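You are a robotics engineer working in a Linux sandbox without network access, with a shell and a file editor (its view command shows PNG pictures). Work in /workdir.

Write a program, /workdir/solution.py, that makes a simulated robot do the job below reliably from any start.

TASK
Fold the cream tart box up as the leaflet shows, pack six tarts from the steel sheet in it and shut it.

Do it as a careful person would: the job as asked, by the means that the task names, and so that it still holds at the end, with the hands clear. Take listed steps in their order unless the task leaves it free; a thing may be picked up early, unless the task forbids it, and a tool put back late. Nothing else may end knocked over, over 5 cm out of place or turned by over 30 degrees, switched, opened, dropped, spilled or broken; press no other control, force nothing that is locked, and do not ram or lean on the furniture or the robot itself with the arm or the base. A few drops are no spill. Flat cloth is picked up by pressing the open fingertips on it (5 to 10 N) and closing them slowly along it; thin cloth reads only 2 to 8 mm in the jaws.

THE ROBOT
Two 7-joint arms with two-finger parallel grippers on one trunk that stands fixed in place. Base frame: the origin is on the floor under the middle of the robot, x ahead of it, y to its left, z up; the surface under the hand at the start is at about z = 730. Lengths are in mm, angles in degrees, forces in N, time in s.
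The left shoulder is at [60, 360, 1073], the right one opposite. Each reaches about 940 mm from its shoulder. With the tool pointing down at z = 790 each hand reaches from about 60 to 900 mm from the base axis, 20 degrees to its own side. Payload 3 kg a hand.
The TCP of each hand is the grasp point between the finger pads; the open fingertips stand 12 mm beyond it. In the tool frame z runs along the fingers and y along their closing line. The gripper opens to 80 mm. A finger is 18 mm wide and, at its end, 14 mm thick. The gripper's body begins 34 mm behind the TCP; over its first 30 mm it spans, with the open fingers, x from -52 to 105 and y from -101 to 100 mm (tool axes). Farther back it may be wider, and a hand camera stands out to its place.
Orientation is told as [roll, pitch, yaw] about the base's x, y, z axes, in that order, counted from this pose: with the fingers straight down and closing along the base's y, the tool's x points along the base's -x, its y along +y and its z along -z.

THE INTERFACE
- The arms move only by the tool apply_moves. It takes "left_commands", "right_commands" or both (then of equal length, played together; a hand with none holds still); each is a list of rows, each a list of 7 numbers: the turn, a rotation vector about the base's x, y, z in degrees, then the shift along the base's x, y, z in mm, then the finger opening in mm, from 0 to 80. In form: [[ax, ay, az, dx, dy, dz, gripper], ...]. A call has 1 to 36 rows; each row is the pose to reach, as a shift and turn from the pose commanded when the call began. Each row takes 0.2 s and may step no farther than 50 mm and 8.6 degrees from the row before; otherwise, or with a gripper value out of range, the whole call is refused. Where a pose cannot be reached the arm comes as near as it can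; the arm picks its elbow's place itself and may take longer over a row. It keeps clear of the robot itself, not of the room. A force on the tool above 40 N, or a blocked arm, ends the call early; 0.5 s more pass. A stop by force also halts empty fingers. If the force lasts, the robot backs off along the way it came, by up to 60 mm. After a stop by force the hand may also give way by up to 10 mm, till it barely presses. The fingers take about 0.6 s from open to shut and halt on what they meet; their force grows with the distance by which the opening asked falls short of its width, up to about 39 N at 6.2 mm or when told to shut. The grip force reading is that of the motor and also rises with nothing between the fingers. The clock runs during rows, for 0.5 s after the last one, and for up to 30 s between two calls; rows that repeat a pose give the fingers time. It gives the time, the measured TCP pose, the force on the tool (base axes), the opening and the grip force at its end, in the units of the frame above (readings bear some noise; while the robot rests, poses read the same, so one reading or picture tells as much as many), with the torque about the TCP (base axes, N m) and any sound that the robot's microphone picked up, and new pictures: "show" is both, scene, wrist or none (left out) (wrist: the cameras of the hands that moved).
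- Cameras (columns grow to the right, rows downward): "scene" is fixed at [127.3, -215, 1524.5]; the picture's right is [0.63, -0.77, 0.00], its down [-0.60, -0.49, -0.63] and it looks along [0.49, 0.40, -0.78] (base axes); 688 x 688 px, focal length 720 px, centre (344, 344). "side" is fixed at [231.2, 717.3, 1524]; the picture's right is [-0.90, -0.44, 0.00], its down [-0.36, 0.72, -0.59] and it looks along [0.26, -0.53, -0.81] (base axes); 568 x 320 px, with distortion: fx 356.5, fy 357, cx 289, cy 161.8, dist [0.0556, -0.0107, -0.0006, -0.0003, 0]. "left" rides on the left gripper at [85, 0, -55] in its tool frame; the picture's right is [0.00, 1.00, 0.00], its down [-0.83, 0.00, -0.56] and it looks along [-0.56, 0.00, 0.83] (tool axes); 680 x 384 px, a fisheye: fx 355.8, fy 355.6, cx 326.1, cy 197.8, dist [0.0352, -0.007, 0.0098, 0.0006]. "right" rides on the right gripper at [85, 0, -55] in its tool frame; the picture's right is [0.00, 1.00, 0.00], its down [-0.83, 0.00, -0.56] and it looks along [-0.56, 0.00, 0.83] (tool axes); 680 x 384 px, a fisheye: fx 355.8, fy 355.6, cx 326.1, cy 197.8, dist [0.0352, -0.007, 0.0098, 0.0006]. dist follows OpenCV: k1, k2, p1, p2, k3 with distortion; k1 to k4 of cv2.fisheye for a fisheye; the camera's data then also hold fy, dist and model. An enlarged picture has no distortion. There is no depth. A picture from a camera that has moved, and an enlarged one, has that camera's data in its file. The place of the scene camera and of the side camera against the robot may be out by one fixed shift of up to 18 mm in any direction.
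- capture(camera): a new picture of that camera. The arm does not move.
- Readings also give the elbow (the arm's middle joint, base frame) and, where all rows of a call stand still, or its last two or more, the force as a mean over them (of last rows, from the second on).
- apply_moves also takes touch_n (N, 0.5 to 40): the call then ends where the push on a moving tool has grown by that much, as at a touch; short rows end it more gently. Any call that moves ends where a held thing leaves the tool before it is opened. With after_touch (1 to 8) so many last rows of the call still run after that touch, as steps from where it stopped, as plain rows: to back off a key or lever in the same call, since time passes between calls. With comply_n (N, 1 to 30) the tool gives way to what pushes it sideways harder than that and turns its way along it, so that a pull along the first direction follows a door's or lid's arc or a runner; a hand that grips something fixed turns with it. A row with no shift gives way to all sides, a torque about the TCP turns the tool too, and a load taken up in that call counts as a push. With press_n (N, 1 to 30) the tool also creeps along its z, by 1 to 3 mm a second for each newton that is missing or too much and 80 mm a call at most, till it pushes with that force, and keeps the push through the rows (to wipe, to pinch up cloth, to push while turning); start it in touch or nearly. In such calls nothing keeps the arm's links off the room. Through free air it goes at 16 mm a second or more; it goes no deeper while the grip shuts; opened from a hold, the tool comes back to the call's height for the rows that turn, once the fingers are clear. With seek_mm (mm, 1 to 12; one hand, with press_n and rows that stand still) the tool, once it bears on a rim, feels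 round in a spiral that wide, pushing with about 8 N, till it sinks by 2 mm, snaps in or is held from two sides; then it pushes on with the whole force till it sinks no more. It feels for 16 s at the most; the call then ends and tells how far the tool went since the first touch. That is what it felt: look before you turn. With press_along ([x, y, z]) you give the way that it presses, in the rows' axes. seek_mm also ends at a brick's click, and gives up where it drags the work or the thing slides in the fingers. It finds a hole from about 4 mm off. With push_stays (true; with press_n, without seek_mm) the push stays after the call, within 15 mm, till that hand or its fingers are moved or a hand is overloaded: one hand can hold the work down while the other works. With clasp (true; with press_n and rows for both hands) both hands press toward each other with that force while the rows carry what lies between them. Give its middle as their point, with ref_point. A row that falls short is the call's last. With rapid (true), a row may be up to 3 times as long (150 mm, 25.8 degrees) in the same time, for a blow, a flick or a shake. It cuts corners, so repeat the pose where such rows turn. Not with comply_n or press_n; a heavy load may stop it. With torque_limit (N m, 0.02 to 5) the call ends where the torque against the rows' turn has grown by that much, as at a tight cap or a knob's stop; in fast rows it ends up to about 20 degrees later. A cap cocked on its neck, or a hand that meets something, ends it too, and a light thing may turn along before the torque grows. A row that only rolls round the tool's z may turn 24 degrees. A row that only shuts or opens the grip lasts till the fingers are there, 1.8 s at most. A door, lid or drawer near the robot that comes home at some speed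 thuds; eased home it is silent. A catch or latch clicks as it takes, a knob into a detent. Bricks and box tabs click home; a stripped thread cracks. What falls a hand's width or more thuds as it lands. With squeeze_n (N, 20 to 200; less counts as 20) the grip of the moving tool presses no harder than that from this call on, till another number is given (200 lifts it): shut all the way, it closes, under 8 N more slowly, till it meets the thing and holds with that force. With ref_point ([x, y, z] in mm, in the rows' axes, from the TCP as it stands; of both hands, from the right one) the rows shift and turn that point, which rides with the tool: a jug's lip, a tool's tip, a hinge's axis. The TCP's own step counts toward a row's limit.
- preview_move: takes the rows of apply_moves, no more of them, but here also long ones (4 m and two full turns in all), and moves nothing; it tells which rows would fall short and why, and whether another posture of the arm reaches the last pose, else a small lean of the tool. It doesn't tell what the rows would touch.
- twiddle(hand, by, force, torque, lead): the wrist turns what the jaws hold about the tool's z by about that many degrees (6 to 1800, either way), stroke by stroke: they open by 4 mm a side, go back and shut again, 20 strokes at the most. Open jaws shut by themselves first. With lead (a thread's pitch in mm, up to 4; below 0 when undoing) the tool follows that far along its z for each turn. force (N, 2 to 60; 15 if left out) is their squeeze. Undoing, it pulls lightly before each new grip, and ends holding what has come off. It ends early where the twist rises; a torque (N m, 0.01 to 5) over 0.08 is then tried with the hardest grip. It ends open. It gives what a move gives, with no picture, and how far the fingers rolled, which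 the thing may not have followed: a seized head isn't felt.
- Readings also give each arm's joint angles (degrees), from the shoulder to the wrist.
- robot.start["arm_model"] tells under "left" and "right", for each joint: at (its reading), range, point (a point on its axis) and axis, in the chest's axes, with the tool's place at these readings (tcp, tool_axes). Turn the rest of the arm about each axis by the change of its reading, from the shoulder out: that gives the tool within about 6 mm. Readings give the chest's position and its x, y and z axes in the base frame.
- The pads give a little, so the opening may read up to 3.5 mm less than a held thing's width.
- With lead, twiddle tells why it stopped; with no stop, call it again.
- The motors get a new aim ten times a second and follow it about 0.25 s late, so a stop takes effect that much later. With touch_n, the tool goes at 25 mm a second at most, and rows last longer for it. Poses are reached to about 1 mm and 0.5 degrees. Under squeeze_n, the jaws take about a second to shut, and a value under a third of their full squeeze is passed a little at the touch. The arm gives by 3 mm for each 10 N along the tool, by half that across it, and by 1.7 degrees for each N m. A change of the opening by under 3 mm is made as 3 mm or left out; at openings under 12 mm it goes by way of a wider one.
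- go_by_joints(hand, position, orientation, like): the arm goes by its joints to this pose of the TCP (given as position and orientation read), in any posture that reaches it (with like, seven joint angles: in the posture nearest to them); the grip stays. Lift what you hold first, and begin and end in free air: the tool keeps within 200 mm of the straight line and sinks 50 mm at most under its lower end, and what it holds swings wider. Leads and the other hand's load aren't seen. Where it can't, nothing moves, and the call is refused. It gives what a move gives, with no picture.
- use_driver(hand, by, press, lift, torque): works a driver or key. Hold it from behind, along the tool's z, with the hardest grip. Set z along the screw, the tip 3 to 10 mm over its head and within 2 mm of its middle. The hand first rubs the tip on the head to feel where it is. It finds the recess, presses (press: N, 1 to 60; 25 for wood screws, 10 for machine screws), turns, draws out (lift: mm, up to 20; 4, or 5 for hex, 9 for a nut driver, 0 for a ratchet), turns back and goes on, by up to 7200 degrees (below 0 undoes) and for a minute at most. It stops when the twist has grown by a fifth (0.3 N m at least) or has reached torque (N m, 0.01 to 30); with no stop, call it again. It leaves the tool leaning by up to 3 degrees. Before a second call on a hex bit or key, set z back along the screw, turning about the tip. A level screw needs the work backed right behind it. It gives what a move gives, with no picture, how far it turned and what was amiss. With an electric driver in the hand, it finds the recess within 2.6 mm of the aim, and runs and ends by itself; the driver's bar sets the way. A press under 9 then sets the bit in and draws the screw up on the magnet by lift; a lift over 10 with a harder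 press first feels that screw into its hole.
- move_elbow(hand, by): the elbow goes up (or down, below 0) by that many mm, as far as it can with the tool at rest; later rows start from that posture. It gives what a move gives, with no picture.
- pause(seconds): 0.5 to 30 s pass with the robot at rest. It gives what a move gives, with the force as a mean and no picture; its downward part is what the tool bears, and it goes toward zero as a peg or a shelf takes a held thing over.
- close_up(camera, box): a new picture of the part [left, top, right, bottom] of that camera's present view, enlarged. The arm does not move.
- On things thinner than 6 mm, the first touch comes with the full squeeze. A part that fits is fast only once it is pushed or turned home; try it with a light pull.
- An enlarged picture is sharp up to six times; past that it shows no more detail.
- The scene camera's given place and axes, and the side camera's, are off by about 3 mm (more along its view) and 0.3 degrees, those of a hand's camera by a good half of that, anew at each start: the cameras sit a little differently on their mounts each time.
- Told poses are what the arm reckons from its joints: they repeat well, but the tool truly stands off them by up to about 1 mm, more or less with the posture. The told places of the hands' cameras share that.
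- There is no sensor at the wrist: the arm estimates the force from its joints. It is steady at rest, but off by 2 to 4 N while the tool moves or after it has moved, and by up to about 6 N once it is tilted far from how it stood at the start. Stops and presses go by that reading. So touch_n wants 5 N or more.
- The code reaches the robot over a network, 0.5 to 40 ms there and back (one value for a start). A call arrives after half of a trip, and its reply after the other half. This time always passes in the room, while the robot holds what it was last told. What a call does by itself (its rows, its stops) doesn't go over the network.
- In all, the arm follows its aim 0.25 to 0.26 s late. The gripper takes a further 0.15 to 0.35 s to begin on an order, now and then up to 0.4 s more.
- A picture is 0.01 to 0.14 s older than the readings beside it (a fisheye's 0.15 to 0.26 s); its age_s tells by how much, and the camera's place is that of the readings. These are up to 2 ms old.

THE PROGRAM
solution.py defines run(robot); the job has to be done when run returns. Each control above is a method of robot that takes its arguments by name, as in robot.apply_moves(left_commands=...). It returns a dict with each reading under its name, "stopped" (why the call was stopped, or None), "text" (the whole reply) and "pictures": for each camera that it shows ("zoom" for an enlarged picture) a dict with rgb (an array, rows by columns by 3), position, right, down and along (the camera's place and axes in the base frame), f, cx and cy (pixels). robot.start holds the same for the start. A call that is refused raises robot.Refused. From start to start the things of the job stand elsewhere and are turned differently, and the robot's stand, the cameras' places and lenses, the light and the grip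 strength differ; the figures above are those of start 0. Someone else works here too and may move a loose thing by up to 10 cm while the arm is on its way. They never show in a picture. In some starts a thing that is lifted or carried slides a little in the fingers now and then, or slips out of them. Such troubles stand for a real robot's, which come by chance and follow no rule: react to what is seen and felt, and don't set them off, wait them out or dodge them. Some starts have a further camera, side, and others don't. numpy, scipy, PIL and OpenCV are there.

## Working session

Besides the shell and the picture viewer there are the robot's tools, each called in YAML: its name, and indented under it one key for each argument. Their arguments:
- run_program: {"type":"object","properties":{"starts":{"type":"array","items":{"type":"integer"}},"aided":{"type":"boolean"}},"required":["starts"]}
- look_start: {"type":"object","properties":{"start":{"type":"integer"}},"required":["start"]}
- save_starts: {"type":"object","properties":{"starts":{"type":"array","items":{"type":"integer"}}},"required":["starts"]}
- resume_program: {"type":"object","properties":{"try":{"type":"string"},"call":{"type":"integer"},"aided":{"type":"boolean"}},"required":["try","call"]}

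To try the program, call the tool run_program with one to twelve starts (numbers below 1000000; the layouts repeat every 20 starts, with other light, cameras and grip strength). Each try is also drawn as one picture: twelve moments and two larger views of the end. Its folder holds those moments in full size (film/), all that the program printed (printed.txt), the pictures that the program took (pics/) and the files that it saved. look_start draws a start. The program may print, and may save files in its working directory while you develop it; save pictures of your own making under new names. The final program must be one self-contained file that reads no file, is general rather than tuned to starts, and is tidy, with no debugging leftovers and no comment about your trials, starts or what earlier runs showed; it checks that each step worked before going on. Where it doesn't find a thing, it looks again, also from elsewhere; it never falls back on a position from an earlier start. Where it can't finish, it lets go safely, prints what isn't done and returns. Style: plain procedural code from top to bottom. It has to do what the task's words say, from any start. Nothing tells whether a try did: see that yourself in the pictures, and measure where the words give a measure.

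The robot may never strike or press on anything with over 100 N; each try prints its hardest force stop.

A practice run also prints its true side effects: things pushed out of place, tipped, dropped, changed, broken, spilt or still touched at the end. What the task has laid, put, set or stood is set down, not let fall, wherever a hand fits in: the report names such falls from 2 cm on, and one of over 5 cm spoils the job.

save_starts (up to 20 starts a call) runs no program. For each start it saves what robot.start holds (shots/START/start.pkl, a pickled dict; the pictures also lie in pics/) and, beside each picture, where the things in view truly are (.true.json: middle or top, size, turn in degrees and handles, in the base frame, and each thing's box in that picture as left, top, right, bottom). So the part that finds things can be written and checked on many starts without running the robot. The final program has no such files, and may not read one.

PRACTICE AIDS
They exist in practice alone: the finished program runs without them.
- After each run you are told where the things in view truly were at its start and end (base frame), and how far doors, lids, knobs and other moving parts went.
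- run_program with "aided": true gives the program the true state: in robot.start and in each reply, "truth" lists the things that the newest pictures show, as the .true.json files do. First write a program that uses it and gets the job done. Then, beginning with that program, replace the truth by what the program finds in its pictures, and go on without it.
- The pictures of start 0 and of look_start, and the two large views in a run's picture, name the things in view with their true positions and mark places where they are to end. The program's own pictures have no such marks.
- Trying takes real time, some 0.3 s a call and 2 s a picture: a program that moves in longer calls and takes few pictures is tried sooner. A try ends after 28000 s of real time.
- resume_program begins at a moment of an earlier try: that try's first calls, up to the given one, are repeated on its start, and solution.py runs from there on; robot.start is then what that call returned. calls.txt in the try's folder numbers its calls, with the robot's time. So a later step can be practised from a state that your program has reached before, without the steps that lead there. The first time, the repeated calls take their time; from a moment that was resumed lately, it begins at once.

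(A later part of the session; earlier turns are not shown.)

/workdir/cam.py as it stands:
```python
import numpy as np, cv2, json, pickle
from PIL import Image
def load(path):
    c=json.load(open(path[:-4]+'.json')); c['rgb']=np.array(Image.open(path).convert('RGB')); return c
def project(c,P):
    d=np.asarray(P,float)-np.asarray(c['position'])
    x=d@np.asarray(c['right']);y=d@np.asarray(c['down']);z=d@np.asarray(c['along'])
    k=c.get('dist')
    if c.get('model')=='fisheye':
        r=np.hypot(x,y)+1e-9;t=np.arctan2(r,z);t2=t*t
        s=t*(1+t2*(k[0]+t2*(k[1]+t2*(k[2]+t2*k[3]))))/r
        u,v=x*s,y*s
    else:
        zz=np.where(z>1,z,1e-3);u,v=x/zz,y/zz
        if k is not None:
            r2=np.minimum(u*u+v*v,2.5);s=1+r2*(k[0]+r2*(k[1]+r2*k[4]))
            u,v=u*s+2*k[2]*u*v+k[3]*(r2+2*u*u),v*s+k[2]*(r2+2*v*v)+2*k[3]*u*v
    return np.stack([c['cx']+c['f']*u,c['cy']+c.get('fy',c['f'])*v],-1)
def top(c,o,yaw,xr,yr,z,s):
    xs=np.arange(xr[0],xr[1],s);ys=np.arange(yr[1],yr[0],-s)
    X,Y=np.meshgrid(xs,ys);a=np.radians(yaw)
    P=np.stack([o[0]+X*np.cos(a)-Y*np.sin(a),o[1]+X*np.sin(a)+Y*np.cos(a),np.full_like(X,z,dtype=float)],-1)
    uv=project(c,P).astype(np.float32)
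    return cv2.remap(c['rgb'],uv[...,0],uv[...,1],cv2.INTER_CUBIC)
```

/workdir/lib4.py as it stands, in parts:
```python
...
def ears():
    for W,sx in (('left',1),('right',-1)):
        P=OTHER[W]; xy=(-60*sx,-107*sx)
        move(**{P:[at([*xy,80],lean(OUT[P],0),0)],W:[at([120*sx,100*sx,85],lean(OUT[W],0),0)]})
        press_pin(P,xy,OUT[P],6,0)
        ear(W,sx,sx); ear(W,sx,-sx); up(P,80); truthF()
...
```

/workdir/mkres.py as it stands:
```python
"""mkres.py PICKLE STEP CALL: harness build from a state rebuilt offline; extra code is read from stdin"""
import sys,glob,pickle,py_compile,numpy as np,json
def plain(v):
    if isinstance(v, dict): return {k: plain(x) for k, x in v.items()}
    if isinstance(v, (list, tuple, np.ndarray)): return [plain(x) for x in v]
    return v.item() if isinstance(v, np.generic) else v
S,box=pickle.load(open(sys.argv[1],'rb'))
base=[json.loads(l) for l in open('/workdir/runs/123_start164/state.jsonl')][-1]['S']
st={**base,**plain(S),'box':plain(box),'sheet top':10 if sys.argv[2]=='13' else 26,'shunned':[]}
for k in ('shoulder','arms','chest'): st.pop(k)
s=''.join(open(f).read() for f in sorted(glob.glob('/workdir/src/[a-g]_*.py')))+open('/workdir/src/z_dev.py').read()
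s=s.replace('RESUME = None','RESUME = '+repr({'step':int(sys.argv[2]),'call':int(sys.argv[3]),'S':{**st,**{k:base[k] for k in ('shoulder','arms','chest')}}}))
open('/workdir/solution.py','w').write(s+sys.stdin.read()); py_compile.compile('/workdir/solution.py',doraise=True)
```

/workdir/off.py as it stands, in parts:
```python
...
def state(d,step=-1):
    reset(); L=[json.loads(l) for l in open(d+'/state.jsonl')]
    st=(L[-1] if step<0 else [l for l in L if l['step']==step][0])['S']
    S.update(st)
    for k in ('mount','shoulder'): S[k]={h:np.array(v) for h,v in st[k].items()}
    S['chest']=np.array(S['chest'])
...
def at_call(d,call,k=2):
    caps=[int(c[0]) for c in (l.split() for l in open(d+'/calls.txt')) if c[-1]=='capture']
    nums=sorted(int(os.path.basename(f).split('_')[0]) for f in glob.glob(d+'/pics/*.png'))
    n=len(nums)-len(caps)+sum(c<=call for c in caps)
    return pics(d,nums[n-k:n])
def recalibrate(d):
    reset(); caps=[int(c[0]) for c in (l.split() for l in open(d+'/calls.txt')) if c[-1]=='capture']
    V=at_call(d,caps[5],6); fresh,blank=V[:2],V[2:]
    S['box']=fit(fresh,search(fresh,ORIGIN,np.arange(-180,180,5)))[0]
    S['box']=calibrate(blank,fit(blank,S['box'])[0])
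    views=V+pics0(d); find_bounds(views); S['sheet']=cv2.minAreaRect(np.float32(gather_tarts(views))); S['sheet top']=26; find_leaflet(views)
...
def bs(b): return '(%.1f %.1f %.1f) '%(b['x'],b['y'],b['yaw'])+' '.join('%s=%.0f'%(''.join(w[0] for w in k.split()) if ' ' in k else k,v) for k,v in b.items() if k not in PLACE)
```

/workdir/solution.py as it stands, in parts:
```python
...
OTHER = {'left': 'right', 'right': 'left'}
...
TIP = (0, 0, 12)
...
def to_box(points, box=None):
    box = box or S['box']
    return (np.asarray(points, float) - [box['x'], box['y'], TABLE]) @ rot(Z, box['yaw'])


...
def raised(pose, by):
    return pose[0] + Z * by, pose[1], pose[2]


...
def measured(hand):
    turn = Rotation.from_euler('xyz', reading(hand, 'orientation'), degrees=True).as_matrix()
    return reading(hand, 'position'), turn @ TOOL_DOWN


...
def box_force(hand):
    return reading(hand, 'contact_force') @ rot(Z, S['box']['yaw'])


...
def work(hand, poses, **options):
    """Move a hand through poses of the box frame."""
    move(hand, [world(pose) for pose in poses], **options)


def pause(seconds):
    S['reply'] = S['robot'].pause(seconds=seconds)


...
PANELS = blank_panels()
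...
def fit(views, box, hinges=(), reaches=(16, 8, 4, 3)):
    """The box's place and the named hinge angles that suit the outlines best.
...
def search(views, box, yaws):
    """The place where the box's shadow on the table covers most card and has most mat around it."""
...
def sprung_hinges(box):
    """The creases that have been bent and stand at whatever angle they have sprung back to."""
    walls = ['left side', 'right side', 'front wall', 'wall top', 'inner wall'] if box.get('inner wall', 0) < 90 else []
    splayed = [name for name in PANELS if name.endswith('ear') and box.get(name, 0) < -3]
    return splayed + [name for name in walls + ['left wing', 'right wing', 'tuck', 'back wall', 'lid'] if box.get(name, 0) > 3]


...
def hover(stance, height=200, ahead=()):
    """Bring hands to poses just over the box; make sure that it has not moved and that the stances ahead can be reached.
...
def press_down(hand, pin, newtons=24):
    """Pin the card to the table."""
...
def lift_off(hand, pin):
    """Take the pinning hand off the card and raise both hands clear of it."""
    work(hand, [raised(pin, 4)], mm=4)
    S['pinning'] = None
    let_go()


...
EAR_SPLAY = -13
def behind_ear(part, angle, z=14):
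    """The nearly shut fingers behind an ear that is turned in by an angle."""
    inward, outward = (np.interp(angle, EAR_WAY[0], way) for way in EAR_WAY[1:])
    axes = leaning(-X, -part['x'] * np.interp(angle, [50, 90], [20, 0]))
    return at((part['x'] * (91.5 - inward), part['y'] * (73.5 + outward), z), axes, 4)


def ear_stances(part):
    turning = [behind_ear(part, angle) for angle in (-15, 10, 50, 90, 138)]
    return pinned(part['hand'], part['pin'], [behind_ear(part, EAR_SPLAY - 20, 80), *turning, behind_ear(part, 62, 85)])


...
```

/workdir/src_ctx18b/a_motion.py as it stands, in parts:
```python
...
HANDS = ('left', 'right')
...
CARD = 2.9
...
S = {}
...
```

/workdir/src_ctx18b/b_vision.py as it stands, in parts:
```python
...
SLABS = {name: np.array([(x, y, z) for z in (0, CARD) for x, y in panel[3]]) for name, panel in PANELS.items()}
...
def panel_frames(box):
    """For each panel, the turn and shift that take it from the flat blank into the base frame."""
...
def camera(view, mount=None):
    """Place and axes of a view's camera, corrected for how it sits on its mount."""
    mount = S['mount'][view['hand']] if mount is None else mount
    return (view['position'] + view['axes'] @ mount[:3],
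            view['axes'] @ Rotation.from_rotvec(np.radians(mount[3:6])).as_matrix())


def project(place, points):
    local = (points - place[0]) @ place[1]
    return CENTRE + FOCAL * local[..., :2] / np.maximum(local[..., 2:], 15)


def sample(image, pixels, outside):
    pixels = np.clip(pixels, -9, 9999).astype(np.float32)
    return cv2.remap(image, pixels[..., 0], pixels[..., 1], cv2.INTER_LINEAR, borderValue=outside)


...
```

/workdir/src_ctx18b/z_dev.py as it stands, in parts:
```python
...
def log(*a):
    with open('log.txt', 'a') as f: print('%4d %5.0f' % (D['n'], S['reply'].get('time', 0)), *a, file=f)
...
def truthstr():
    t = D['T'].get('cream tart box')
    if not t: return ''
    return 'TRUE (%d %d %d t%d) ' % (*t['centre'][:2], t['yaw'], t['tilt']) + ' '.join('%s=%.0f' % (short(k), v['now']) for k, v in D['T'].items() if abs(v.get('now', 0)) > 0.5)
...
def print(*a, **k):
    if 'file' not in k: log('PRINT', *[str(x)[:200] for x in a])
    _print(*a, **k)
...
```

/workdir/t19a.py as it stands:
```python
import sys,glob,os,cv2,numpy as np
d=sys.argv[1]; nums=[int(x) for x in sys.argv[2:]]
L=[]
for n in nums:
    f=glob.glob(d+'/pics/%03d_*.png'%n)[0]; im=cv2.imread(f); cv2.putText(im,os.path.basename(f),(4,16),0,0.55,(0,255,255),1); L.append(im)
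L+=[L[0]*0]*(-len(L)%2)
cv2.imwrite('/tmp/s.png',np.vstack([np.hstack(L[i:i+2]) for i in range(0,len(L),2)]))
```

View /workdir/pics/m.png

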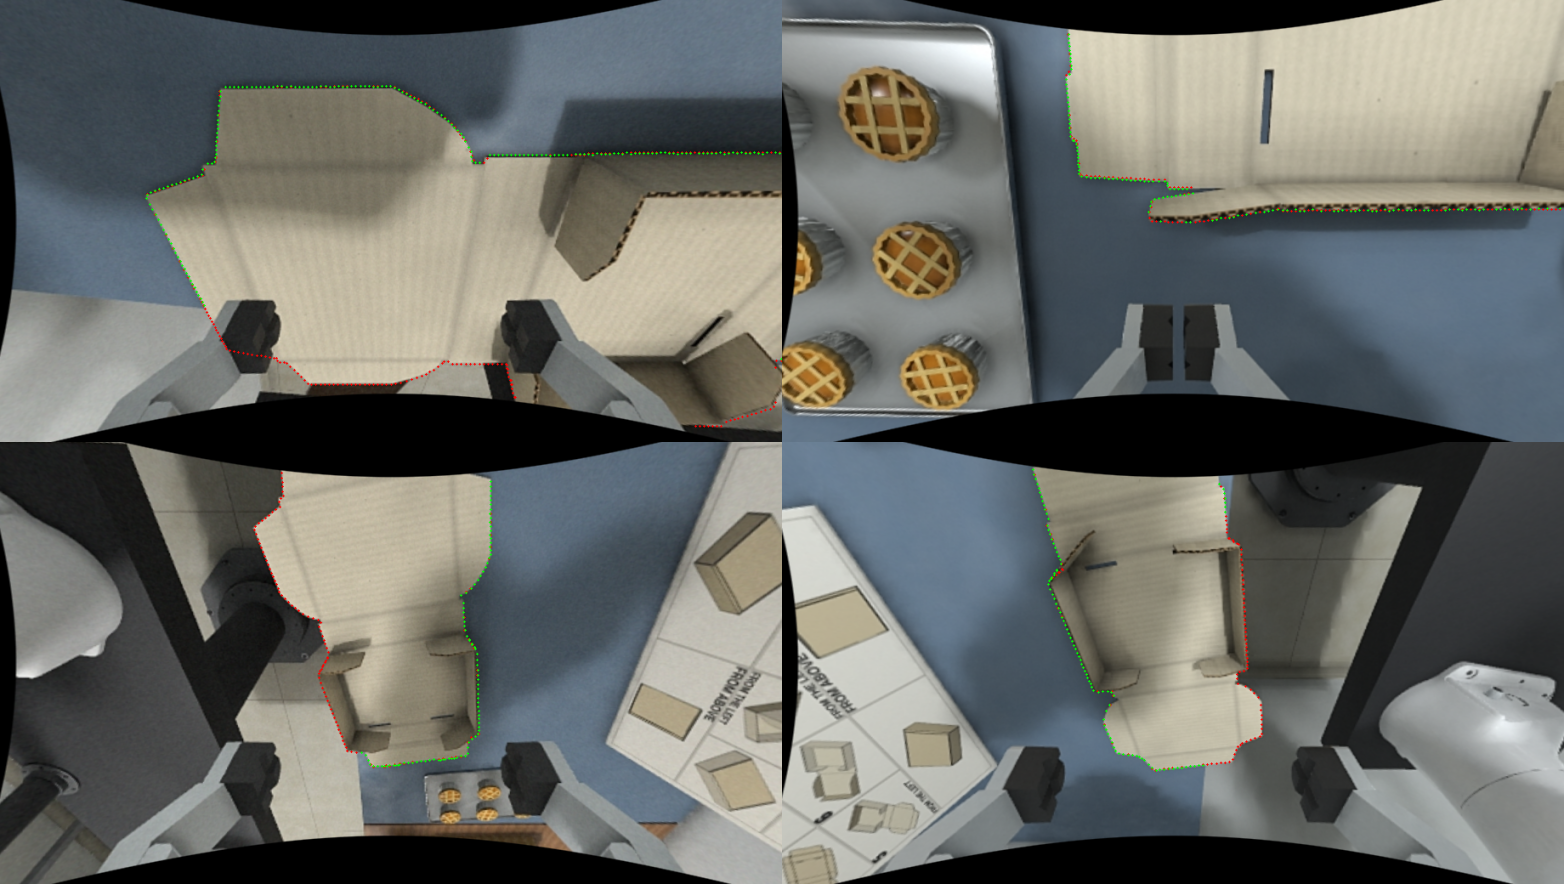

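```bash
cd /workdir; cat > t19c.py <<'E'
from off import *
import re,pickle
from multiprocessing import Pool
def ear_scores(views, box, name, angles):
    top = SLABS[name][1:3].copy(); top[:,2]=CARD/2
    line = top[0] + np.linspace(0.2, 1, 16)[:, None] * (top[1] - top[0])
    out=[]
    for view in views:
        dark = cv2.morphologyEx(np.log(view['bright']), cv2.MORPH_BLACKHAT, np.ones((7, 7), np.uint8))
        dark = cv2.dilate(np.minimum(dark,0.4), np.ones((3, 3), np.uint8))
        pts=[]
        for a in angles:
            turn, shift = panel_frames({**box, name: a})[name]
            pts.append(line @ turn.T + shift)
        out.append(sample(dark, project(camera(view), np.array(pts)), 0))
    return np.array(out)
A=np.arange(-20,116,3.0)
def one(d):
    res=[]
    try:
        L=[json.loads(l) for l in open(d+'/state.jsonl')]; log=open(d+'/log.txt').read().splitlines()
    except Exception: return res
    if not L or L[0]['step']!=0: return res
    for st in L:
        if 3<=st['step']<=7:
            tl=[l for l in log if 'located' in l and 'TRUE' in l and int(l.split()[0])==st['call']]
            if not tl: continue
            T=dict((k,float(v)) for k,v in re.findall(r'(\w+)=(-?\d+)',tl[-1].split('TRUE')[1]))
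            state(d,st['step']); V=at_call(d,st['call'],2)
            if [v['hand'] for v in V]!=list(HANDS): continue
            for name in ('right back ear','left back ear','right front ear','left front ear'):
                sc=ear_scores(V,S['box'],name,A)
                res.append((d,st['step'],st['call'],name,T.get(''.join(w[0] for w in name.split()),0),sc))
    return res
if __name__=='__main__':
    ds=[d for d in sorted(glob.glob('runs/1[0-2]?_start*')) if os.path.exists(d+'/log.txt')]
    with Pool(4) as p: R=sum(p.map(one,ds),[])
    pickle.dump(R,open('/tmp/ears.pkl','wb')); print(len(R),len(set(r[0] for r in R)))
E
nproc; time python3 t19c.py; cat > t19d.py <<'E'
import pickle,numpy as np
R=pickle.load(open('/tmp/ears.pkl','rb')); A=np.arange(-20,116,3.0)
for name in ('right back ear','left back ear','right front ear','left front ear'):
  for mode,f in (('L',lambda s:s[0].mean(1)),('R',lambda s:s[1].mean(1)),('both',lambda s:s.mean((0,2)))):
    r=[x for x in R if x[3]==name and x[4]>30]
    e=np.array([A[f(x[5]).argmax()]-x[4] for x in r]); pk=np.array([f(x[5]).max() for x in r]); lo=np.array([f(x[5])[(A>25)&(A<68)].max() for x in r])
    print(name,mode,len(r),'err pct',np.percentile(e,[0,2,10,50,90,98,100]).round(),'peak',np.percentile(pk,[0,10,50]).round(2),'low',np.percentile(lo,[50,90,100]).round(2))
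E
python3 t19d.py
```

```text
2
1192 64
right back ear L 234 err pct [-112.  -98.  -55.    8.   12.   14.   16.] peak [0.07 0.1  0.13] low [0.1  0.14 0.21]
right back ear R 234 err pct [-108.  -99.  -58.    0.    2.    4.    7.] peak [0.07 0.12 0.17] low [0.12 0.15 0.24]
right back ear both 234 err pct [-99. -73.  -3.   2.   5.   7.  11.] peak [0.07 0.1  0.14] low [0.08 0.13 0.17]
left back ear L 175 err pct [-71. -38.  -4.  -1.   2.   3.   4.] peak [0.12 0.16 0.26] low [0.05 0.08 0.13]
left back ear R 175 err pct [-44. -36. -17.  -2.   0.   1.   3.] peak [0.09 0.13 0.19] low [0.14 0.16 0.19]
left back ear both 175 err pct [-5. -4. -3. -1.  1.  2.  3.] peak [0.1  0.17 0.22] low [0.07 0.09 0.12]
right front ear L 116 err pct [-104.  -98.  -60.    4.   11.   31.   34.] peak [0.02 0.03 0.05] low [0.03 0.04 0.07]
right front ear R 116 err pct [ 0.  0.  1.  2.  5.  8. 11.] peak [0.12 0.17 0.24] low [0.04 0.07 0.1 ]
right front ear both 116 err pct [ 0.  0.  1.  3.  5.  8. 11.] peak [0.08 0.11 0.14] low [0.03 0.05 0.06]
left front ear L 58 err pct [-77.   2.   3.   4.   8.  13.  13.] peak [0.03 0.04 0.07] low [0.03 0.04 0.06]
left front ear R 58 err pct [-20.  -2.   1.  12.  15.  18.  19.] peak [0.09 0.12 0.15] low [0.09 0.12 0.15]
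left front ear both 58 err pct [ 0.  0.  3. 10. 13. 14. 19.] peak [0.08 0.08 0.1 ] low [0.05 0.07 0.09]
real	0m22.537s
user	0m34.213s
sys	0m3.451s
```

```bash
cd /workdir; cat > t19e.py <<'E'
from off import *
import pickle
d='runs/134_start1039'; recalibrate(d)
box={**S['box'],'left side':83,'right side':80,'left back ear':86,'right back ear':86,'left front ear':-13,'right front ear':86}
V=at_call(d,196,2)
box=fit(V,search(V,box,np.arange(-20,100,4)))[0]
box,n,sp=fit(V,box,sprung_hinges(box),(10,6,4,3)); print(bs(box))
pickle.dump((dict(S),box),open('/tmp/s1039.pkl','wb'))
E
python3 t19e.py; python3 mkres.py /tmp/s1039.pkl 6 196 <<'E'
LAST = 6
def make_room(*a): pass
def tr(hand):
    S['robot'].capture(camera=hand)
    log(' tr', *[(h[0], to_box(measured(h)[0] + measured(h)[1] @ TIP).round(1).tolist(), box_force(h).round().tolist()) for h in HANDS], truthstr())
def fold_ear(part):
    hand, pinning, box = part['hand'], OTHER[part['hand']], S['box']
    outside = min(box[part['name']], EAR_SPLAY) - 20 - 0.8 * max(0, 87 - box[PANELS[part['name']][0]])
    hover({hand: behind_ear(part, outside, 80), pinning: raised(part['pin'], 72)}, ahead=ear_stances(part))
    press_down(pinning, part['pin'], 16)
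    work(hand, [behind_ear(part, outside)], mm=15); tr(hand)
    work(hand, [behind_ear(part, angle) for angle in np.r_[-25, -10:138:10, 138]], mm=15); tr(hand)
    pause(8); tr(hand)
    work(hand, [behind_ear(part, angle) for angle in np.r_[125:62:-15, 62]] + [behind_ear(part, 62, 75)])
    lift_off(pinning, part['pin']); tr(hand)
E
grep -n "^LAST\|^RESUME" solution.py | cut -c1-80
```

```text
(463.5 197.4 9.2) ls=85 rs=80 lbe=86 rbe=86 lfe=-8 rfe=86
1790:RESUME = {'step': 6, 'call': 196, 'S': {'clicks': 2, 'pinning': None, 'mat'
1791:LAST = 99
1889:LAST = 6
```

resume_program:
  try: "134_start1039"
  call: 196
  aided: true

```text
start 1039: the program ran to its end; ended at 621 s after 135 calls; force stops 1, the hardest at 40 N; side effects: none; picture: runs/135_start1039/film.png
truly, at the start (base frame, mm): cream tart box middle [542.0, 249.0, 731.0], turned 26.0 degrees; tart middle [640.0, -107.0, 744.0], turned 172.0 degrees; cream tart box inside top [542.0, 251.0, 733.0], turned 26.0 degrees; tart middle [559.0, -43.0, 744.0], turned 97.0 degrees; tart middle [713.0, -98.0, 744.0], turned -138.0 degrees; tart middle [631.0, -34.0, 744.0], turned 147.0 degrees; tart middle [703.0, -25.0, 744.0], turned -163.0 degrees; tart middle [568.0, -117.0, 744.0], turned 122.0 degrees; cream tart box right side middle [645.0, 299.0, 731.0], turned to 0.0 degrees (shut 90.0, open 0.0); cream tart box right back ear middle [602.0, 388.0, 731.0], turned to 0.0 degrees (shut 90.0, open 0.0); cream tart box back wall middle [499.0, 338.0, 731.0], turned to -0.0 degrees (shut 90.0, open 0.0); cream tart box right front ear middle [689.0, 208.0, 731.0], turned to -0.0 degrees (shut 90.0, open 0.0); cream tart box front wall middle [586.0, 160.0, 731.0],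 turned to -0.0 degrees (shut 90.0, open 0.0); cream tart box right lid wing middle [550.0, 471.0, 731.0], turned to 0.0 degrees (shut 90.0, open 0.0); cream tart box wall top middle [597.0, 137.0, 731.0], turned to -0.0 degrees (shut 90.0, open 0.0); cream tart box lid middle [458.0, 423.0, 731.0], turned to -0.0 degrees (shut 90.0, open 0.0)
truly, at the end (base frame, mm): cream tart box middle [466.0, 214.0, 732.0], turned 12.0 degrees; tart middle [640.0, -107.0, 744.0], turned 172.0 degrees; cream tart box inside top [465.0, 216.0, 733.0], turned 12.0 degrees; tart middle [559.0, -43.0, 744.0], turned 97.0 degrees; tart middle [713.0, -98.0, 744.0], turned -138.0 degrees; tart middle [631.0, -34.0, 744.0], turned 147.0 degrees; tart middle [703.0, -25.0, 744.0], turned -163.0 degrees; tart middle [568.0, -117.0, 744.0], turned 122.0 degrees; cream tart box left front ear middle [416.0, 126.0, 758.0], turned to 84.0 degrees (shut 90.0, open 0.0); cream tart box left side middle [373.0, 195.0, 754.0], turned to 80.8 degrees (shut 90.0, open 0.0); cream tart box right front ear middle [556.0, 139.0, 756.0], turned to 47.8 degrees (shut 90.0, open 0.0); cream tart box lid middle [426.0, 403.0, 731.0], turned to 0.0 degrees (shut 90.0, open 0.0); cream tart box front wall middle [486.0, 117.0, 732.0], turned to -0.0 degrees (shut 90.0, open 0.0); cream tart box right back ear middle [518.0, 300.0, 757.0], turned to 89.1 degrees (shut 90.0, open 0.0); cream tart box wall top middle [491.0, 92.0, 732.0], turned to 0.1 degrees (shut 90.0, open 0.0); cream tart box left back ear middle [382.0, 273.0, 758.0], turned to 87.4 degrees (shut 90.0, open 0.0)
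truly, parts that move: cream tart box right side turns from 90 (shut) to 0 (open) degrees: 0 at the start, 0 to 143.4 on the way, 83.6 at the end; cream tart box right back ear turns from 90 (shut) to 0 (open) degrees: 0 at the start, -20.8 to 150.7 on the way, 89.1 at the end; cream tart box back wall turns from 90 (shut) to 0 (open) degrees: -0 at the start, -0.4 to 0.2 on the way, -0.1 at the end; cream tart box right front ear turns from 90 (shut) to 0 (open) degrees: -0 at the start, -20.8 to 82.7 on the way, 47.8 at the end; cream tart box front wall turns from 90 (shut) to 0 (open) degrees: -0 at the start, -0 to 0.2 on the way, -0 at the end; cream tart box right lid wing turns from 90 (shut) to 0 (open) degrees: 0 at the start, 0 to 0.3 on the way, 0.3 at the end; cream tart box wall top turns from 90 (shut) to 0 (open) degrees: -0 at the start, -0 to 0.2 on the way, 0.1 at the end; cream tart box lid turns from 90 (shut) to 0 (open) degrees: -0 at the start, -0.3 to 0.1 on the way, 0 at the end
Trouble: stopped in row 17 (left hand): the force on the tool passed its limit at 40 N (the readings are from after the stop); the commanded pose is now the measured one
Trouble: a hand fell short of its aim
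Trouble: a hand fell short of its aim
Trouble: a hand fell short of its aim
Trouble: a hand fell short of its aim
Trouble: a hand fell short of its aim
Trouble: a hand fell short of its aim
Trouble: a hand fell short of its aim
Stopped: the left front ear is not folded in
Not done: left front ear, front wall
```

```bash
cd /workdir; cp old/solution_run134.py solution.py; d=runs/135_start1039; grep -v ' fit ' $d/log.txt | cut -c1-260 | head -50; head -40 $d/moves.txt | cut -c1-230; ls $d/pics | grep png | tail -50 | tr '\n' ' '
```

```text
 196   418 STEP 6 left front ear
 206   429  tr ('l', [64.0, 169.3, 3.3], [-7.0, -0.0, 18.0]) ('r', [125.9, -119.0, 14.8], [1.0, 0.0, 2.0]) TRUE (463 197 9 t0) rfe=84 rs=81 lbe=89 lfe=-8 ls=86
 207   429    !! stopped in row 17 (left hand): the force on the tool passed its limit at 40 N (the readings are from after the stop); the commanded pose is now the me []
 207   434 PRINT Trouble: stopped in row 17 (left hand): the force on the tool passed its limit at 40 N (the readings are from after the stop); the commanded pose is now the measured one
 214   445   located moved 18.7 (465.9 213.6 12.1) ls=83 rs=81 lbe=86 rbe=86 lfe=86 rfe=86 | TRUE (466 214 12 t0) rfe=84 rs=81 lbe=89 lfe=48 ls=86 rbe=88
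 223   456    !!  ['right hand out of reach, approached as far as the arm can: row 3 (row 3: the arm is stretched; short by 7.0 mm and 0.0 degrees)']
 223   458 PRINT Trouble: a hand fell short of its aim
 231   471   located moved 0.5 (465.6 213.8 12.0) ls=83 rs=80 lbe=86 rbe=86 lfe=86 rfe=86 | TRUE (466 214 12 t0) rfe=84 rs=81 lbe=89 lfe=48 ls=84 rbe=88
 240   482    !!  ['right hand out of reach, approached as far as the arm can: row 3 (row 3: the arm is stretched; short by 7.0 mm and 0.0 degrees)']
 240   483 PRINT Trouble: a hand fell short of its aim
 247   494   located moved 0.6 (466.1 213.5 12.0) ls=83 rs=80 lbe=86 rbe=86 lfe=86 rfe=86 | TRUE (466 214 12 t0) rfe=84 rs=81 lbe=89 lfe=48 ls=84 rbe=88
 256   506    !!  ['right hand out of reach, approached as far as the arm can: row 3 (row 3: the arm is stretched; short by 7.0 mm and 0.0 degrees)']
 256   507 PRINT Trouble: a hand fell short of its aim
 264   520   located moved 0.2 (466.0 213.3 12.0) ls=83 rs=80 lbe=86 rbe=86 lfe=86 rfe=86 | TRUE (466 214 12 t0) rfe=84 rs=81 lbe=89 lfe=48 ls=84 rbe=88
 273   531    !!  ['right hand out of reach, approached as far as the arm can: row 4 (row 4: the arm is stretched; short by 14.0 mm and 0.0 degrees)']
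 273   532 PRINT Trouble: a hand fell short of its aim
 280   544   located moved 0.3 (466.1 213.5 12.0) ls=83 rs=80 lbe=86 rbe=86 lfe=86 rfe=86 | TRUE (466 214 12 t0) rfe=84 rs=81 lbe=89 lfe=48 ls=84 rbe=88
 289   555    !!  ['right hand out of reach, approached as far as the arm can: row 3 (row 3: the arm is stretched; short by 14.0 mm and 0.0 degrees)']
 289   556 PRINT Trouble: a hand fell short of its aim
 296   568   located moved 0.4 (466.3 213.8 12.0) ls=83 rs=81 lbe=86 rbe=86 lfe=86 rfe=86 | TRUE (466 214 12 t0) rfe=84 rs=81 lbe=89 lfe=48 ls=84 rbe=88
 305   579    !!  ['right hand out of reach, approached as far as the arm can: row 2 (row 2: the arm is stretched; short by 14.0 mm and 0.0 degrees)']
 305   580 PRINT Trouble: a hand fell short of its aim
 313   593   located moved 1.1 (466.1 213.1 11.8) ls=83 rs=82 lbe=86 rbe=86 lfe=86 rfe=86 | TRUE (466 214 12 t0) rfe=84 rs=81 lbe=89 lfe=48 ls=84 rbe=87
 322   604    !!  ['right hand out of reach, approached as far as the arm can: row 4 (row 4: the arm is stretched; short by 14.0 mm and 0.0 degrees)']
 322   606 PRINT Trouble: a hand fell short of its aim
 330   619   located moved 0.9 (465.7 213.8 11.7) ls=83 rs=83 lbe=86 rbe=86 lfe=86 rfe=86 | TRUE (466 214 12 t0) rfe=84 rs=81 lbe=89 lfe=48 ls=84 rbe=87
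 331   621 PRINT Stopped: the left front ear is not folded in
 331   621 PRINT Not done: left front ear, front wall
197 422.1 go L* [ 64.4 170.2  75. ] F [-0.  -1.3  0.2] g80.1/0.1 tl -2 ey 352 | R* [  -3.5 -195.1   80.2] F [-0.6  1.3  0.9] g3.7/0.1 tl 2 ey -219 | 
198 423.9 go L* [ 64.2 170.1  75.1] F [-1.9 -0.3  0.1] g80.1/0.1 tl -2 ey 353 | R* [ 125.8 -118.    79.4] F [-0.5 -0.5  1.7] g3.7/0.1 tl 3 ey -170 | 
202 425.7 press_down L* [ 63.9 169.4   5.6] F [-1.5 -0.8  2. ] g80.1/0.0 tl -2 ey 353 | R [ 125.9 -118.2   79.7] F [-0.5 -0.   1.6] g3.7/0.1 tl 3 ey -170 | 
203 427.1 press_down L* [ 63.9 169.3   3.3] F [-6.5 -0.5 15.9] g79.9/0.1 tl -1 ey 354 | R [ 125.6 -118.2   79.8] F [-0.6  0.1  1.6] g3.7/0.1 tl 3 ey -170 | 
204 427.8 press_down L* [ 64.  169.3   3.3] F [-7.1 -0.2 18.5] g79.9/0.1 tl -1 ey 354 | R [ 125.3 -118.1   80.2] F [-0.4 -0.3  1.4] g3.7/0.2 tl 3 ey -170 | 
205 429.4 fold_ear L [ 64.  169.3   3.3] F [-7.  -0.4 18. ] g79.9/0.0 tl -1 ey 354 | R* [ 125.9 -119.    14.8] F [0.7 0.4 1.5] g3.7/0.1 tl 3 ey -166 | 
207 433.6 fold_ear L [ 65.8 172.    3.5] F [-0.8 -0.7  0.6] g80.1/0.0 tl -1 ey 355 | R* [ 70.7 -83.6  17.1] F [0.7 0.4 0.6] g3.5/0.0 tl -2 ey -147 | 
208 434.6 let_go L* [ 65.8 172.1   3.2] F [-4.2  0.3 11.6] g79.9/0.1 tl -1 ey 355 | R [ 70.9 -84.5  17.2] F [0.8 0.3 0. ] g3.5/0.2 tl -2 ey -147 | 
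209 436.9 let_go L [ 65.9 172.1   3.2] F [-3.9  0.  11.3] g79.9/0.1 tl -1 ey 355 | R* [ 70.3 -84.7  89.6] F [-0.   0.4 -1. ] g3.7/0.0 tl -2 ey -164 | 
210 439.8 let_go L* [ 65.5 171.8  89.4] F [-0.6 -1.7 -0.2] g80.1/0.0 tl -1 ey 357 | R [ 70.7 -84.5  89.6] F [ 0.2  0.7 -0.8] g3.7/0.1 tl -2 ey -164 | 
211 441.2 lift_to L [ 65.7 172.   89.3] F [-0.2 -2.4  0.1] g80.1/0.1 tl -1 ey 358 | R* [ -50.7 -171.8   89.9] F [ 1.8  1.  -0.3] g3.7/0.1 tl -1 ey -220 | 
212 445.3 go L* [ 12.7 198.7 279.4] F [ 1.3 -0.6  0. ] g80.1/0.1 tl -0 ey 353 | R* [-30.  -67.9 279.5] F [-0.5 -1.1  1.3] g79.9/0.0 tl 2 ey -239 | 
215 450.2 go L* [ 64.2 170.   74.8] F [-1.1  1.4  1.3] g80.1/0.1 tl -2 ey 358 | R* [  -3.8 -191.7   80. ] F [ 0.4 -0.4  1.1] g4.0/0.0 tl -2 ey -194 | 
216 452.4 go L* [ 64.  170.1  74.9] F [-1.   0.1  1.7] g80.1/0.0 tl -2 ey 358 | R* [ 126.1 -118.6   80.1] F [-1.   0.   0.1] g4.0/0.1 tl -2 ey -156 | 
220 454.2 press_down L* [ 64.3 169.9   5.8] F [-1.   0.8  1.8] g80.1/0.1 tl -1 ey 362 | R [ 126.2 -118.5   80.2] F [-1.8  0.4 -0.4] g4.0/0.0 tl -2 ey -156 | 
221 455.6 press_down L* [ 64.6 169.8   3.2] F [-4.   2.9 15.9] g80.1/0.1 tl -1 ey 363 | R [ 125.9 -118.6   80.3] F [-0.9  0.7  1.2] g4.0/0.2 tl -1 ey -156 | 
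222 456.3 press_down L* [ 64.6 169.8   3.2] F [-3.8  2.7 15.4] g80.1/0.1 tl -1 ey 363 | R [ 125.9 -118.6   80.3] F [-0.6  0.7  1. ] g4.0/0.1 tl -1 ey -156 | 
223 457.5 fold_ear L [ 64.7 169.8   3.2] F [-3.9  2.5 15.5] g80.1/0.1 tl -1 ey 363 | R* [ 126.1 -119.2   47.7] F [-0.9 -0.1  0.3] g4.0/0.0 tl 3 ey -158 | 
224 458.4 let_go L* [ 64.7 169.8   3.3] F [-2.4  2.2 10.5] g80.1/0.0 tl -1 ey 363 | R [ 125.8 -119.3   47.6] F [-1.3  0.4 -0.2] g4.0/0.1 tl 3 ey -158 | 
225 460.6 let_go L [ 64.7 169.8   3.3] F [-2.3  2.2 10.3] g80.1/0.1 tl -1 ey 363 | R* [ 126.  -118.9   90.2] F [ 0.1  1.3 -1.8] g4.0/0.0 tl 8 ey -161 | 
226 463.3 let_go L* [ 63.8 170.3  84.7] F [-0.6 -1.2  0.2] g80.1/0.1 tl -2 ey 360 | R [ 125.9 -119.    89.5] F [-0.4  1.5 -0.6] g4.0/0.0 tl 8 ey -161 | 
227 464.9 lift_to L [ 64.  170.3  84.5] F [ 0.4 -1.3  1. ] g80.1/0.1 tl -2 ey 360 | R* [  -5.9 -191.2   89.5] F [0.5 0.6 2. ] g4.0/0.1 tl 6 ey -225 | 
228 469.2 go L* [ 15.1 198.4 280.8] F [-1.4  0.2  1. ] g80.1/0.0 tl 1 ey 355 | R* [-41.2 -65.3 279.7] F [ 1.4 -2.6 -0.9] g79.9/0.1 tl 7 ey -244 | 
232 475.5 go L* [ 64.  170.1  74.3] F [ 0.8 -0.4  1.1] g80.1/0.1 tl -2 ey 357 | R* [  -3.9 -191.4   80.1] F [0.7 0.6 0.2] g4.0/0.0 tl -4 ey -187 | 
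233 477.8 go L* [ 64.3 170.   75.1] F [-0.1 -1.5  1.4] g80.1/0.0 tl -2 ey 358 | R* [ 127.3 -118.7   80. ] F [-0.4  2.2  0.9] g4.0/0.0 tl -5 ey -156 | 
237 479.5 press_down L* [ 64.5 169.7   5.8] F [ 0.1 -0.8  1.2] g80.1/0.0 tl -1 ey 361 | R [ 127.2 -118.7   80.2] F [-0.6  0.7  0.7] g4.0/0.2 tl -5 ey -156 | 
238 480.9 press_down L* [ 64.7 169.9   3.1] F [-5.   0.2 13.6] g80.1/0.1 tl -1 ey 361 | R [ 127.1 -118.7   80.4] F [-0.7  0.9  0.6] g4.0/0.1 tl -5 ey -156 | 
239 481.6 press_down L* [ 64.7 169.9   3.1] F [-6.3  0.3 16.9] g80.1/0.1 tl -1 ey 361 | R [ 127.  -118.7   80.5] F [-0.7  0.9  0.5] g4.0/0.1 tl -5 ey -156 | 
240 482.8 fold_ear L [ 64.7 169.9   3.1] F [-6.3  0.5 17.4] g80.1/0.0 tl -1 ey 361 | R* [ 125.  -119.8   47. ] F [0.4 0.4 1.2] g4.0/0.0 tl -1 ey -157 | 
241 483.7 let_go L* [ 64.8 169.9   3.2] F [-3.7 -0.2  9.3] g80.1/0.1 tl -1 ey 361 | R [ 125.1 -119.6   47.4] F [0.9 0.4 1.6] g4.0/0.0 tl -1 ey -157 | 
242 485.9 let_go L [ 64.8 169.9   3.2] F [-3.5 -0.3  8.6] g80.1/0.0 tl -1 ey 361 | R* [ 125.4 -119.4   90.4] F [-1.4 -0.3  0.7] g4.0/0.1 tl 2 ey -158 | 
243 488.6 let_go L* [ 63.6 169.8  83.9] F [-0.8 -0.4  1.1] g80.1/0.0 tl -1 ey 362 | R [ 125.6 -119.2   90.6] F [-1.4  0.4  0.8] g4.0/0.0 tl 2 ey -158 | 
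244 490.2 lift_to L [ 63.8 170.   83.7] F [-1.1 -0.8  0.8] g80.1/0.0 tl -1 ey 362 | R* [  -6.5 -192.7   90.2] F [2.4 1.4 0.7] g4.0/0.0 tl 1 ey -210 | 
245 494.5 go L* [ 15.5 199.  280.2] F [-1.1 -0.1  1.2] g80.1/0.1 tl 0 ey 353 | R* [-40.8 -65.5 279.9] F [ 0.2 -0.8  0.3] g80.1/0.0 tl 4 ey -237 | 
248 499.4 go L* [ 64.5 170.   74.8] F [-0.3 -1.4  2. ] g80.1/0.1 tl -2 ey 359 | R* [  -3.4 -191.    80.4] F [-0.3  1.1  0.1] g4.4/0.1 tl 1 ey -205 | 
249 501.5 go L* [ 64.2 169.9  75. ] F [ 0.4 -1.4  0.9] g80.1/0.0 tl -2 ey 359 | R* [ 126.8 -118.3   79.6] F [1.  0.9 0.4] g4.4/0.0 tl 2 ey -157 | 
253 503.5 press_down L* [ 63.5 170.2   5.3] F [0.3 0.1 1. ] g80.1/0.0 tl -1 ey 363 | R [ 127.  -118.2   79.8] F [2.4 1.2 0.5] g4.4/0.1 tl 2 ey -157 | 
254 504.8 press_down L* [ 63.4 170.2   3.1] F [-3.9  0.9 14.1] g80.1/0.1 tl -1 ey 362 | R [ 126.7 -118.4   79.9] F [2.3 1.3 0.3] g4.4/0.0 tl 2 ey -157 | 
255 505.6 press_down L* [ 63.5 170.2   3.1] F [-4.9  0.9 17. ] g80.1/0.1 tl -1 ey 362 | R [ 126.7 -118.4   80. ] F [2.3 1.3 0.4] g4.4/0.1 tl 2 ey -157 | 
256 506.7 fold_ear L [ 63.5 170.2   3.1] F [-4.7  0.8 17.3] g80.1/0.1 tl -1 ey 362 | R* [ 124.5 -119.3   47.8] F [-0.9  3.5  0.4] g4.4/0.0 tl 2 ey -158 | 
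231_right.png 234_left.png 235_right.png 242_right.png 249_left.png 250_right.png 254_left.png 255_right.png 267_left.png 268_right.png 272_left.png 273_right.png 284_left.png 285_right.png 289_left.png 290_right.png 302_left.png 303_right.png 306_left.png 307_right.png 319_left.png 320_right.png 323_left.png 324_right.png 336_left.png 337_right.png 340_left.png 341_right.png 354_left.png 355_right.png 358_left.png 359_right.png 372_left.png 373_right.png 
```

```bash
cd /workdir; cat > /tmp/x1.txt <<'E'
LAST = 6
TRIES = 1
def make_room(*a): pass
def tr(hand):
    S['robot'].capture(camera=hand)
    log(' tr', *[(h[0], to_box(measured(h)[0] + measured(h)[1] @ TIP).round(1).tolist(), box_force(h).round().tolist()) for h in HANDS], truthstr())
def fold_ear(part):
    hand, pinning, box = part['hand'], OTHER[part['hand']], S['box']
    outside = min(box[part['name']], EAR_SPLAY) - 20 - 0.8 * max(0, 87 - box[PANELS[part['name']][0]])
    hover({hand: behind_ear(part, outside, 80), pinning: raised(part['pin'], 72)}, ahead=ear_stances(part))
    press_down(pinning, part['pin'], 16)
    work(hand, [behind_ear(part, outside)], mm=15); tr(hand)
    work(hand, [behind_ear(part, angle) for angle in np.r_[-25, -10:61:10]], mm=15); tr(hand)
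    for a in range(70, 139, 10):
        work(hand, [behind_ear(part, a)], mm=15); tr(hand)
        if np.linalg.norm(box_force(hand)) > 14: break
    work(hand, [behind_ear(part, angle) for angle in np.r_[a:62:-15, 62]] + [behind_ear(part, 62, 75)])
    lift_off(pinning, part['pin']); tr(hand)
E
python3 mkres.py /tmp/s1039.pkl 6 196 < /tmp/x1.txt
```

```text
(no output)
```

resume_program:
  try: "134_start1039"
  call: 196
  aided: true

```text
start 1039: the program ran to its end; ended at 450 s after 34 calls; force stops 0; side effects: none; picture: runs/136_start1039/film.png
truly, at the start (base frame, mm): cream tart box middle [542.0, 249.0, 731.0], turned 26.0 degrees; tart middle [640.0, -107.0, 744.0], turned 172.0 degrees; cream tart box inside top [542.0, 251.0, 733.0], turned 26.0 degrees; tart middle [559.0, -43.0, 744.0], turned 97.0 degrees; tart middle [713.0, -98.0, 744.0], turned -138.0 degrees; tart middle [631.0, -34.0, 744.0], turned 147.0 degrees; tart middle [703.0, -25.0, 744.0], turned -163.0 degrees; tart middle [568.0, -117.0, 744.0], turned 122.0 degrees; cream tart box right side middle [645.0, 299.0, 731.0], turned to 0.0 degrees (shut 90.0, open 0.0); cream tart box right back ear middle [602.0, 388.0, 731.0], turned to 0.0 degrees (shut 90.0, open 0.0); cream tart box back wall middle [499.0, 338.0, 731.0], turned to -0.0 degrees (shut 90.0, open 0.0); cream tart box right front ear middle [689.0, 208.0, 731.0], turned to -0.0 degrees (shut 90.0, open 0.0); cream tart box front wall middle [586.0, 160.0, 731.0], turned to -0.0 degrees (shut 90.0, open 0.0); cream tart box right lid wing middle [550.0, 471.0, 731.0], turned to 0.0 degrees (shut 90.0, open 0.0); cream tart box wall top middle [597.0, 137.0, 731.0], turned to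 -0.0 degrees (shut 90.0, open 0.0); cream tart box lid middle [458.0, 423.0, 731.0], turned to -0.0 degrees (shut 90.0, open 0.0)
truly, at the end (base frame, mm): cream tart box middle [462.0, 198.0, 732.0], turned 9.0 degrees; tart middle [640.0, -107.0, 744.0], turned 172.0 degrees; cream tart box inside top [462.0, 200.0, 733.0], turned 9.0 degrees; tart middle [559.0, -43.0, 744.0], turned 97.0 degrees; tart middle [713.0, -98.0, 744.0], turned -138.0 degrees; tart middle [631.0, -34.0, 744.0], turned 147.0 degrees; tart middle [703.0, -25.0, 744.0], turned -163.0 degrees; tart middle [568.0, -117.0, 744.0], turned 122.0 degrees; cream tart box left front ear middle [407.0, 113.0, 758.0], turned to 84.2 degrees (shut 90.0, open 0.0); cream tart box right front ear middle [539.0, 127.0, 756.0], turned to 72.8 degrees (shut 90.0, open 0.0); cream tart box left side middle [368.0, 184.0, 754.0], turned to 80.8 degrees (shut 90.0, open 0.0); cream tart box lid middle [433.0, 389.0, 731.0], turned to 0.0 degrees (shut 90.0, open 0.0); cream tart box front wall middle [477.0, 100.0, 731.0], turned to 0.0 degrees (shut 90.0, open 0.0); cream tart box wall top middle [480.0, 75.0, 732.0], turned to 0.1 degrees (shut 90.0, open 0.0); cream tart box right back ear middle [518.0, 281.0, 756.0], turned to 89.3 degrees (shut 90.0, open 0.0); cream tart box right side middle [554.0, 212.0, 754.0], turned to 86.0 degrees (shut 90.0, open 0.0)
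truly, parts that move: cream tart box right side turns from 90 (shut) to 0 (open) degrees: 0 at the start, 0 to 92.1 on the way, 86 at the end; cream tart box right back ear turns from 90 (shut) to 0 (open) degrees: 0 at the start, 0 to 89.3 on the way, 89.3 at the end; cream tart box back wall turns from 90 (shut) to 0 (open) degrees: -0 at the start, -0.1 to 0.1 on the way, -0 at the end; cream tart box right front ear turns from 90 (shut) to 0 (open) degrees: -0 at the start, -8.5 to 143.5 on the way, 72.8 at the end; cream tart box front wall turns from 90 (shut) to 0 (open) degrees: -0 at the start, -0 to -0 on the way, 0 at the end; cream tart box right lid wing turns from 90 (shut) to 0 (open) degrees: 0 at the start, 0 to 0.2 on the way, 0.2 at the end; cream tart box wall top turns from 90 (shut) to 0 (open) degrees: -0 at the start, -0 to 0.1 on the way, 0.1 at the end; cream tart box lid turns from 90 (shut) to 0 (open) degrees: -0 at the start, -0 to 0.1 on the way, 0 at the end
The box is folded, packed and shut.
```

```bash
cd /workdir; cp old/solution_run134.py solution.py; d=runs/136_start1039; grep -v ' fit ' $d/log.txt | cut -c1-260 | head -50; ls $d/pics | grep png | tail -16 | tr '\n' ' '
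```

```text
 196   418 STEP 6 left front ear
 206   430  tr ('l', [64.2, 170.4, 3.1], [-7.0, 0.0, 19.0]) ('r', [125.8, -118.3, 14.3], [1.0, 1.0, 1.0]) TRUE (464 197 9 t0) rfe=84 rs=81 lbe=89 lfe=-8 ls=86
 208   433  tr ('l', [64.3, 170.3, 3.1], [-7.0, 0.0, 18.0]) ('r', [66.0, -114.3, 13.4], [0.0, -2.0, 0.0]) TRUE (463 198 9 t0) rfe=84 rs=81 lbe=89 lfe=60 ls=86
 210   433  tr ('l', [64.5, 170.4, 3.1], [-5.0, 1.0, 17.0]) ('r', [62.3, -109.8, 14.3], [3.0, -1.0, 2.0]) TRUE (463 198 9 t0) rfe=84 rs=81 lbe=89 lfe=68 ls=86
 212   434  tr ('l', [65.0, 170.4, 3.2], [-4.0, 1.0, 17.0]) ('r', [60.6, -104.3, 14.8], [5.0, -2.0, 3.0]) TRUE (462 198 9 t0) rfe=84 rs=81 lbe=89 lfe=77 ls=86
 214   435  tr ('l', [65.1, 170.6, 3.2], [-5.0, 3.0, 18.0]) ('r', [60.3, -99.3, 15.5], [3.0, -5.0, 6.0]) TRUE (461 199 8 t0) rfe=84 rs=81 lbe=89 lfe=85 ls=86
 216   436  tr ('l', [65.1, 170.6, 3.2], [-5.0, 2.0, 17.0]) ('r', [60.0, -95.6, 15.2], [1.0, -6.0, 5.0]) TRUE (461 199 8 t0) rfe=84 rs=81 lbe=89 lfe=94 ls=86
 218   437  tr ('l', [65.1, 170.6, 3.2], [-5.0, 3.0, 17.0]) ('r', [60.3, -91.3, 14.7], [1.0, -7.0, 5.0]) TRUE (461 199 8 t0) rfe=84 rs=81 lbe=89 lfe=109 ls=92
 220   437  tr ('l', [65.2, 170.6, 3.2], [-5.0, 2.0, 18.0]) ('r', [62.6, -85.3, 14.1], [-0.0, -3.0, 3.0]) TRUE (461 199 8 t0) rfe=84 rs=81 lbe=89 lfe=132 ls=92
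 222   438  tr ('l', [65.2, 170.6, 3.2], [-5.0, 2.0, 17.0]) ('r', [66.5, -82.0, 14.8], [-1.0, -4.0, 5.0]) TRUE (461 199 8 t0) rfe=84 rs=81 lbe=89 lfe=144 ls=90
 226   444  tr ('l', [63.4, 170.1, 91.2], [-0.0, -1.0, 0.0]) ('r', [64.9, -113.2, 90.5], [-1.0, 1.0, -0.0]) TRUE (462 198 9 t0) rfe=84 rs=81 lbe=89 lfe=73 ls=90
 230   450   located moved 2.9 (462.0 198.7 8.5) ls=86 rs=79 lbe=86 rbe=86 lfe=86 rfe=86 | TRUE (462 198 9 t0) rfe=84 rs=81 lbe=89 lfe=73 ls=86
 230   450 STEP 7 front wall
 230   450 PRINT The box is folded, packed and shut.
232_right.png 235_left.png 236_right.png 242_right.png 244_right.png 246_right.png 248_right.png 250_right.png 252_right.png 254_right.png 256_right.png 258_right.png 263_right.png 266_left.png 267_right.png 
```

```bash
cd /workdir; python3 t19a.py runs/136_start1039 244 248 250 252 254 256 258 263
```

```text
(no output)
```

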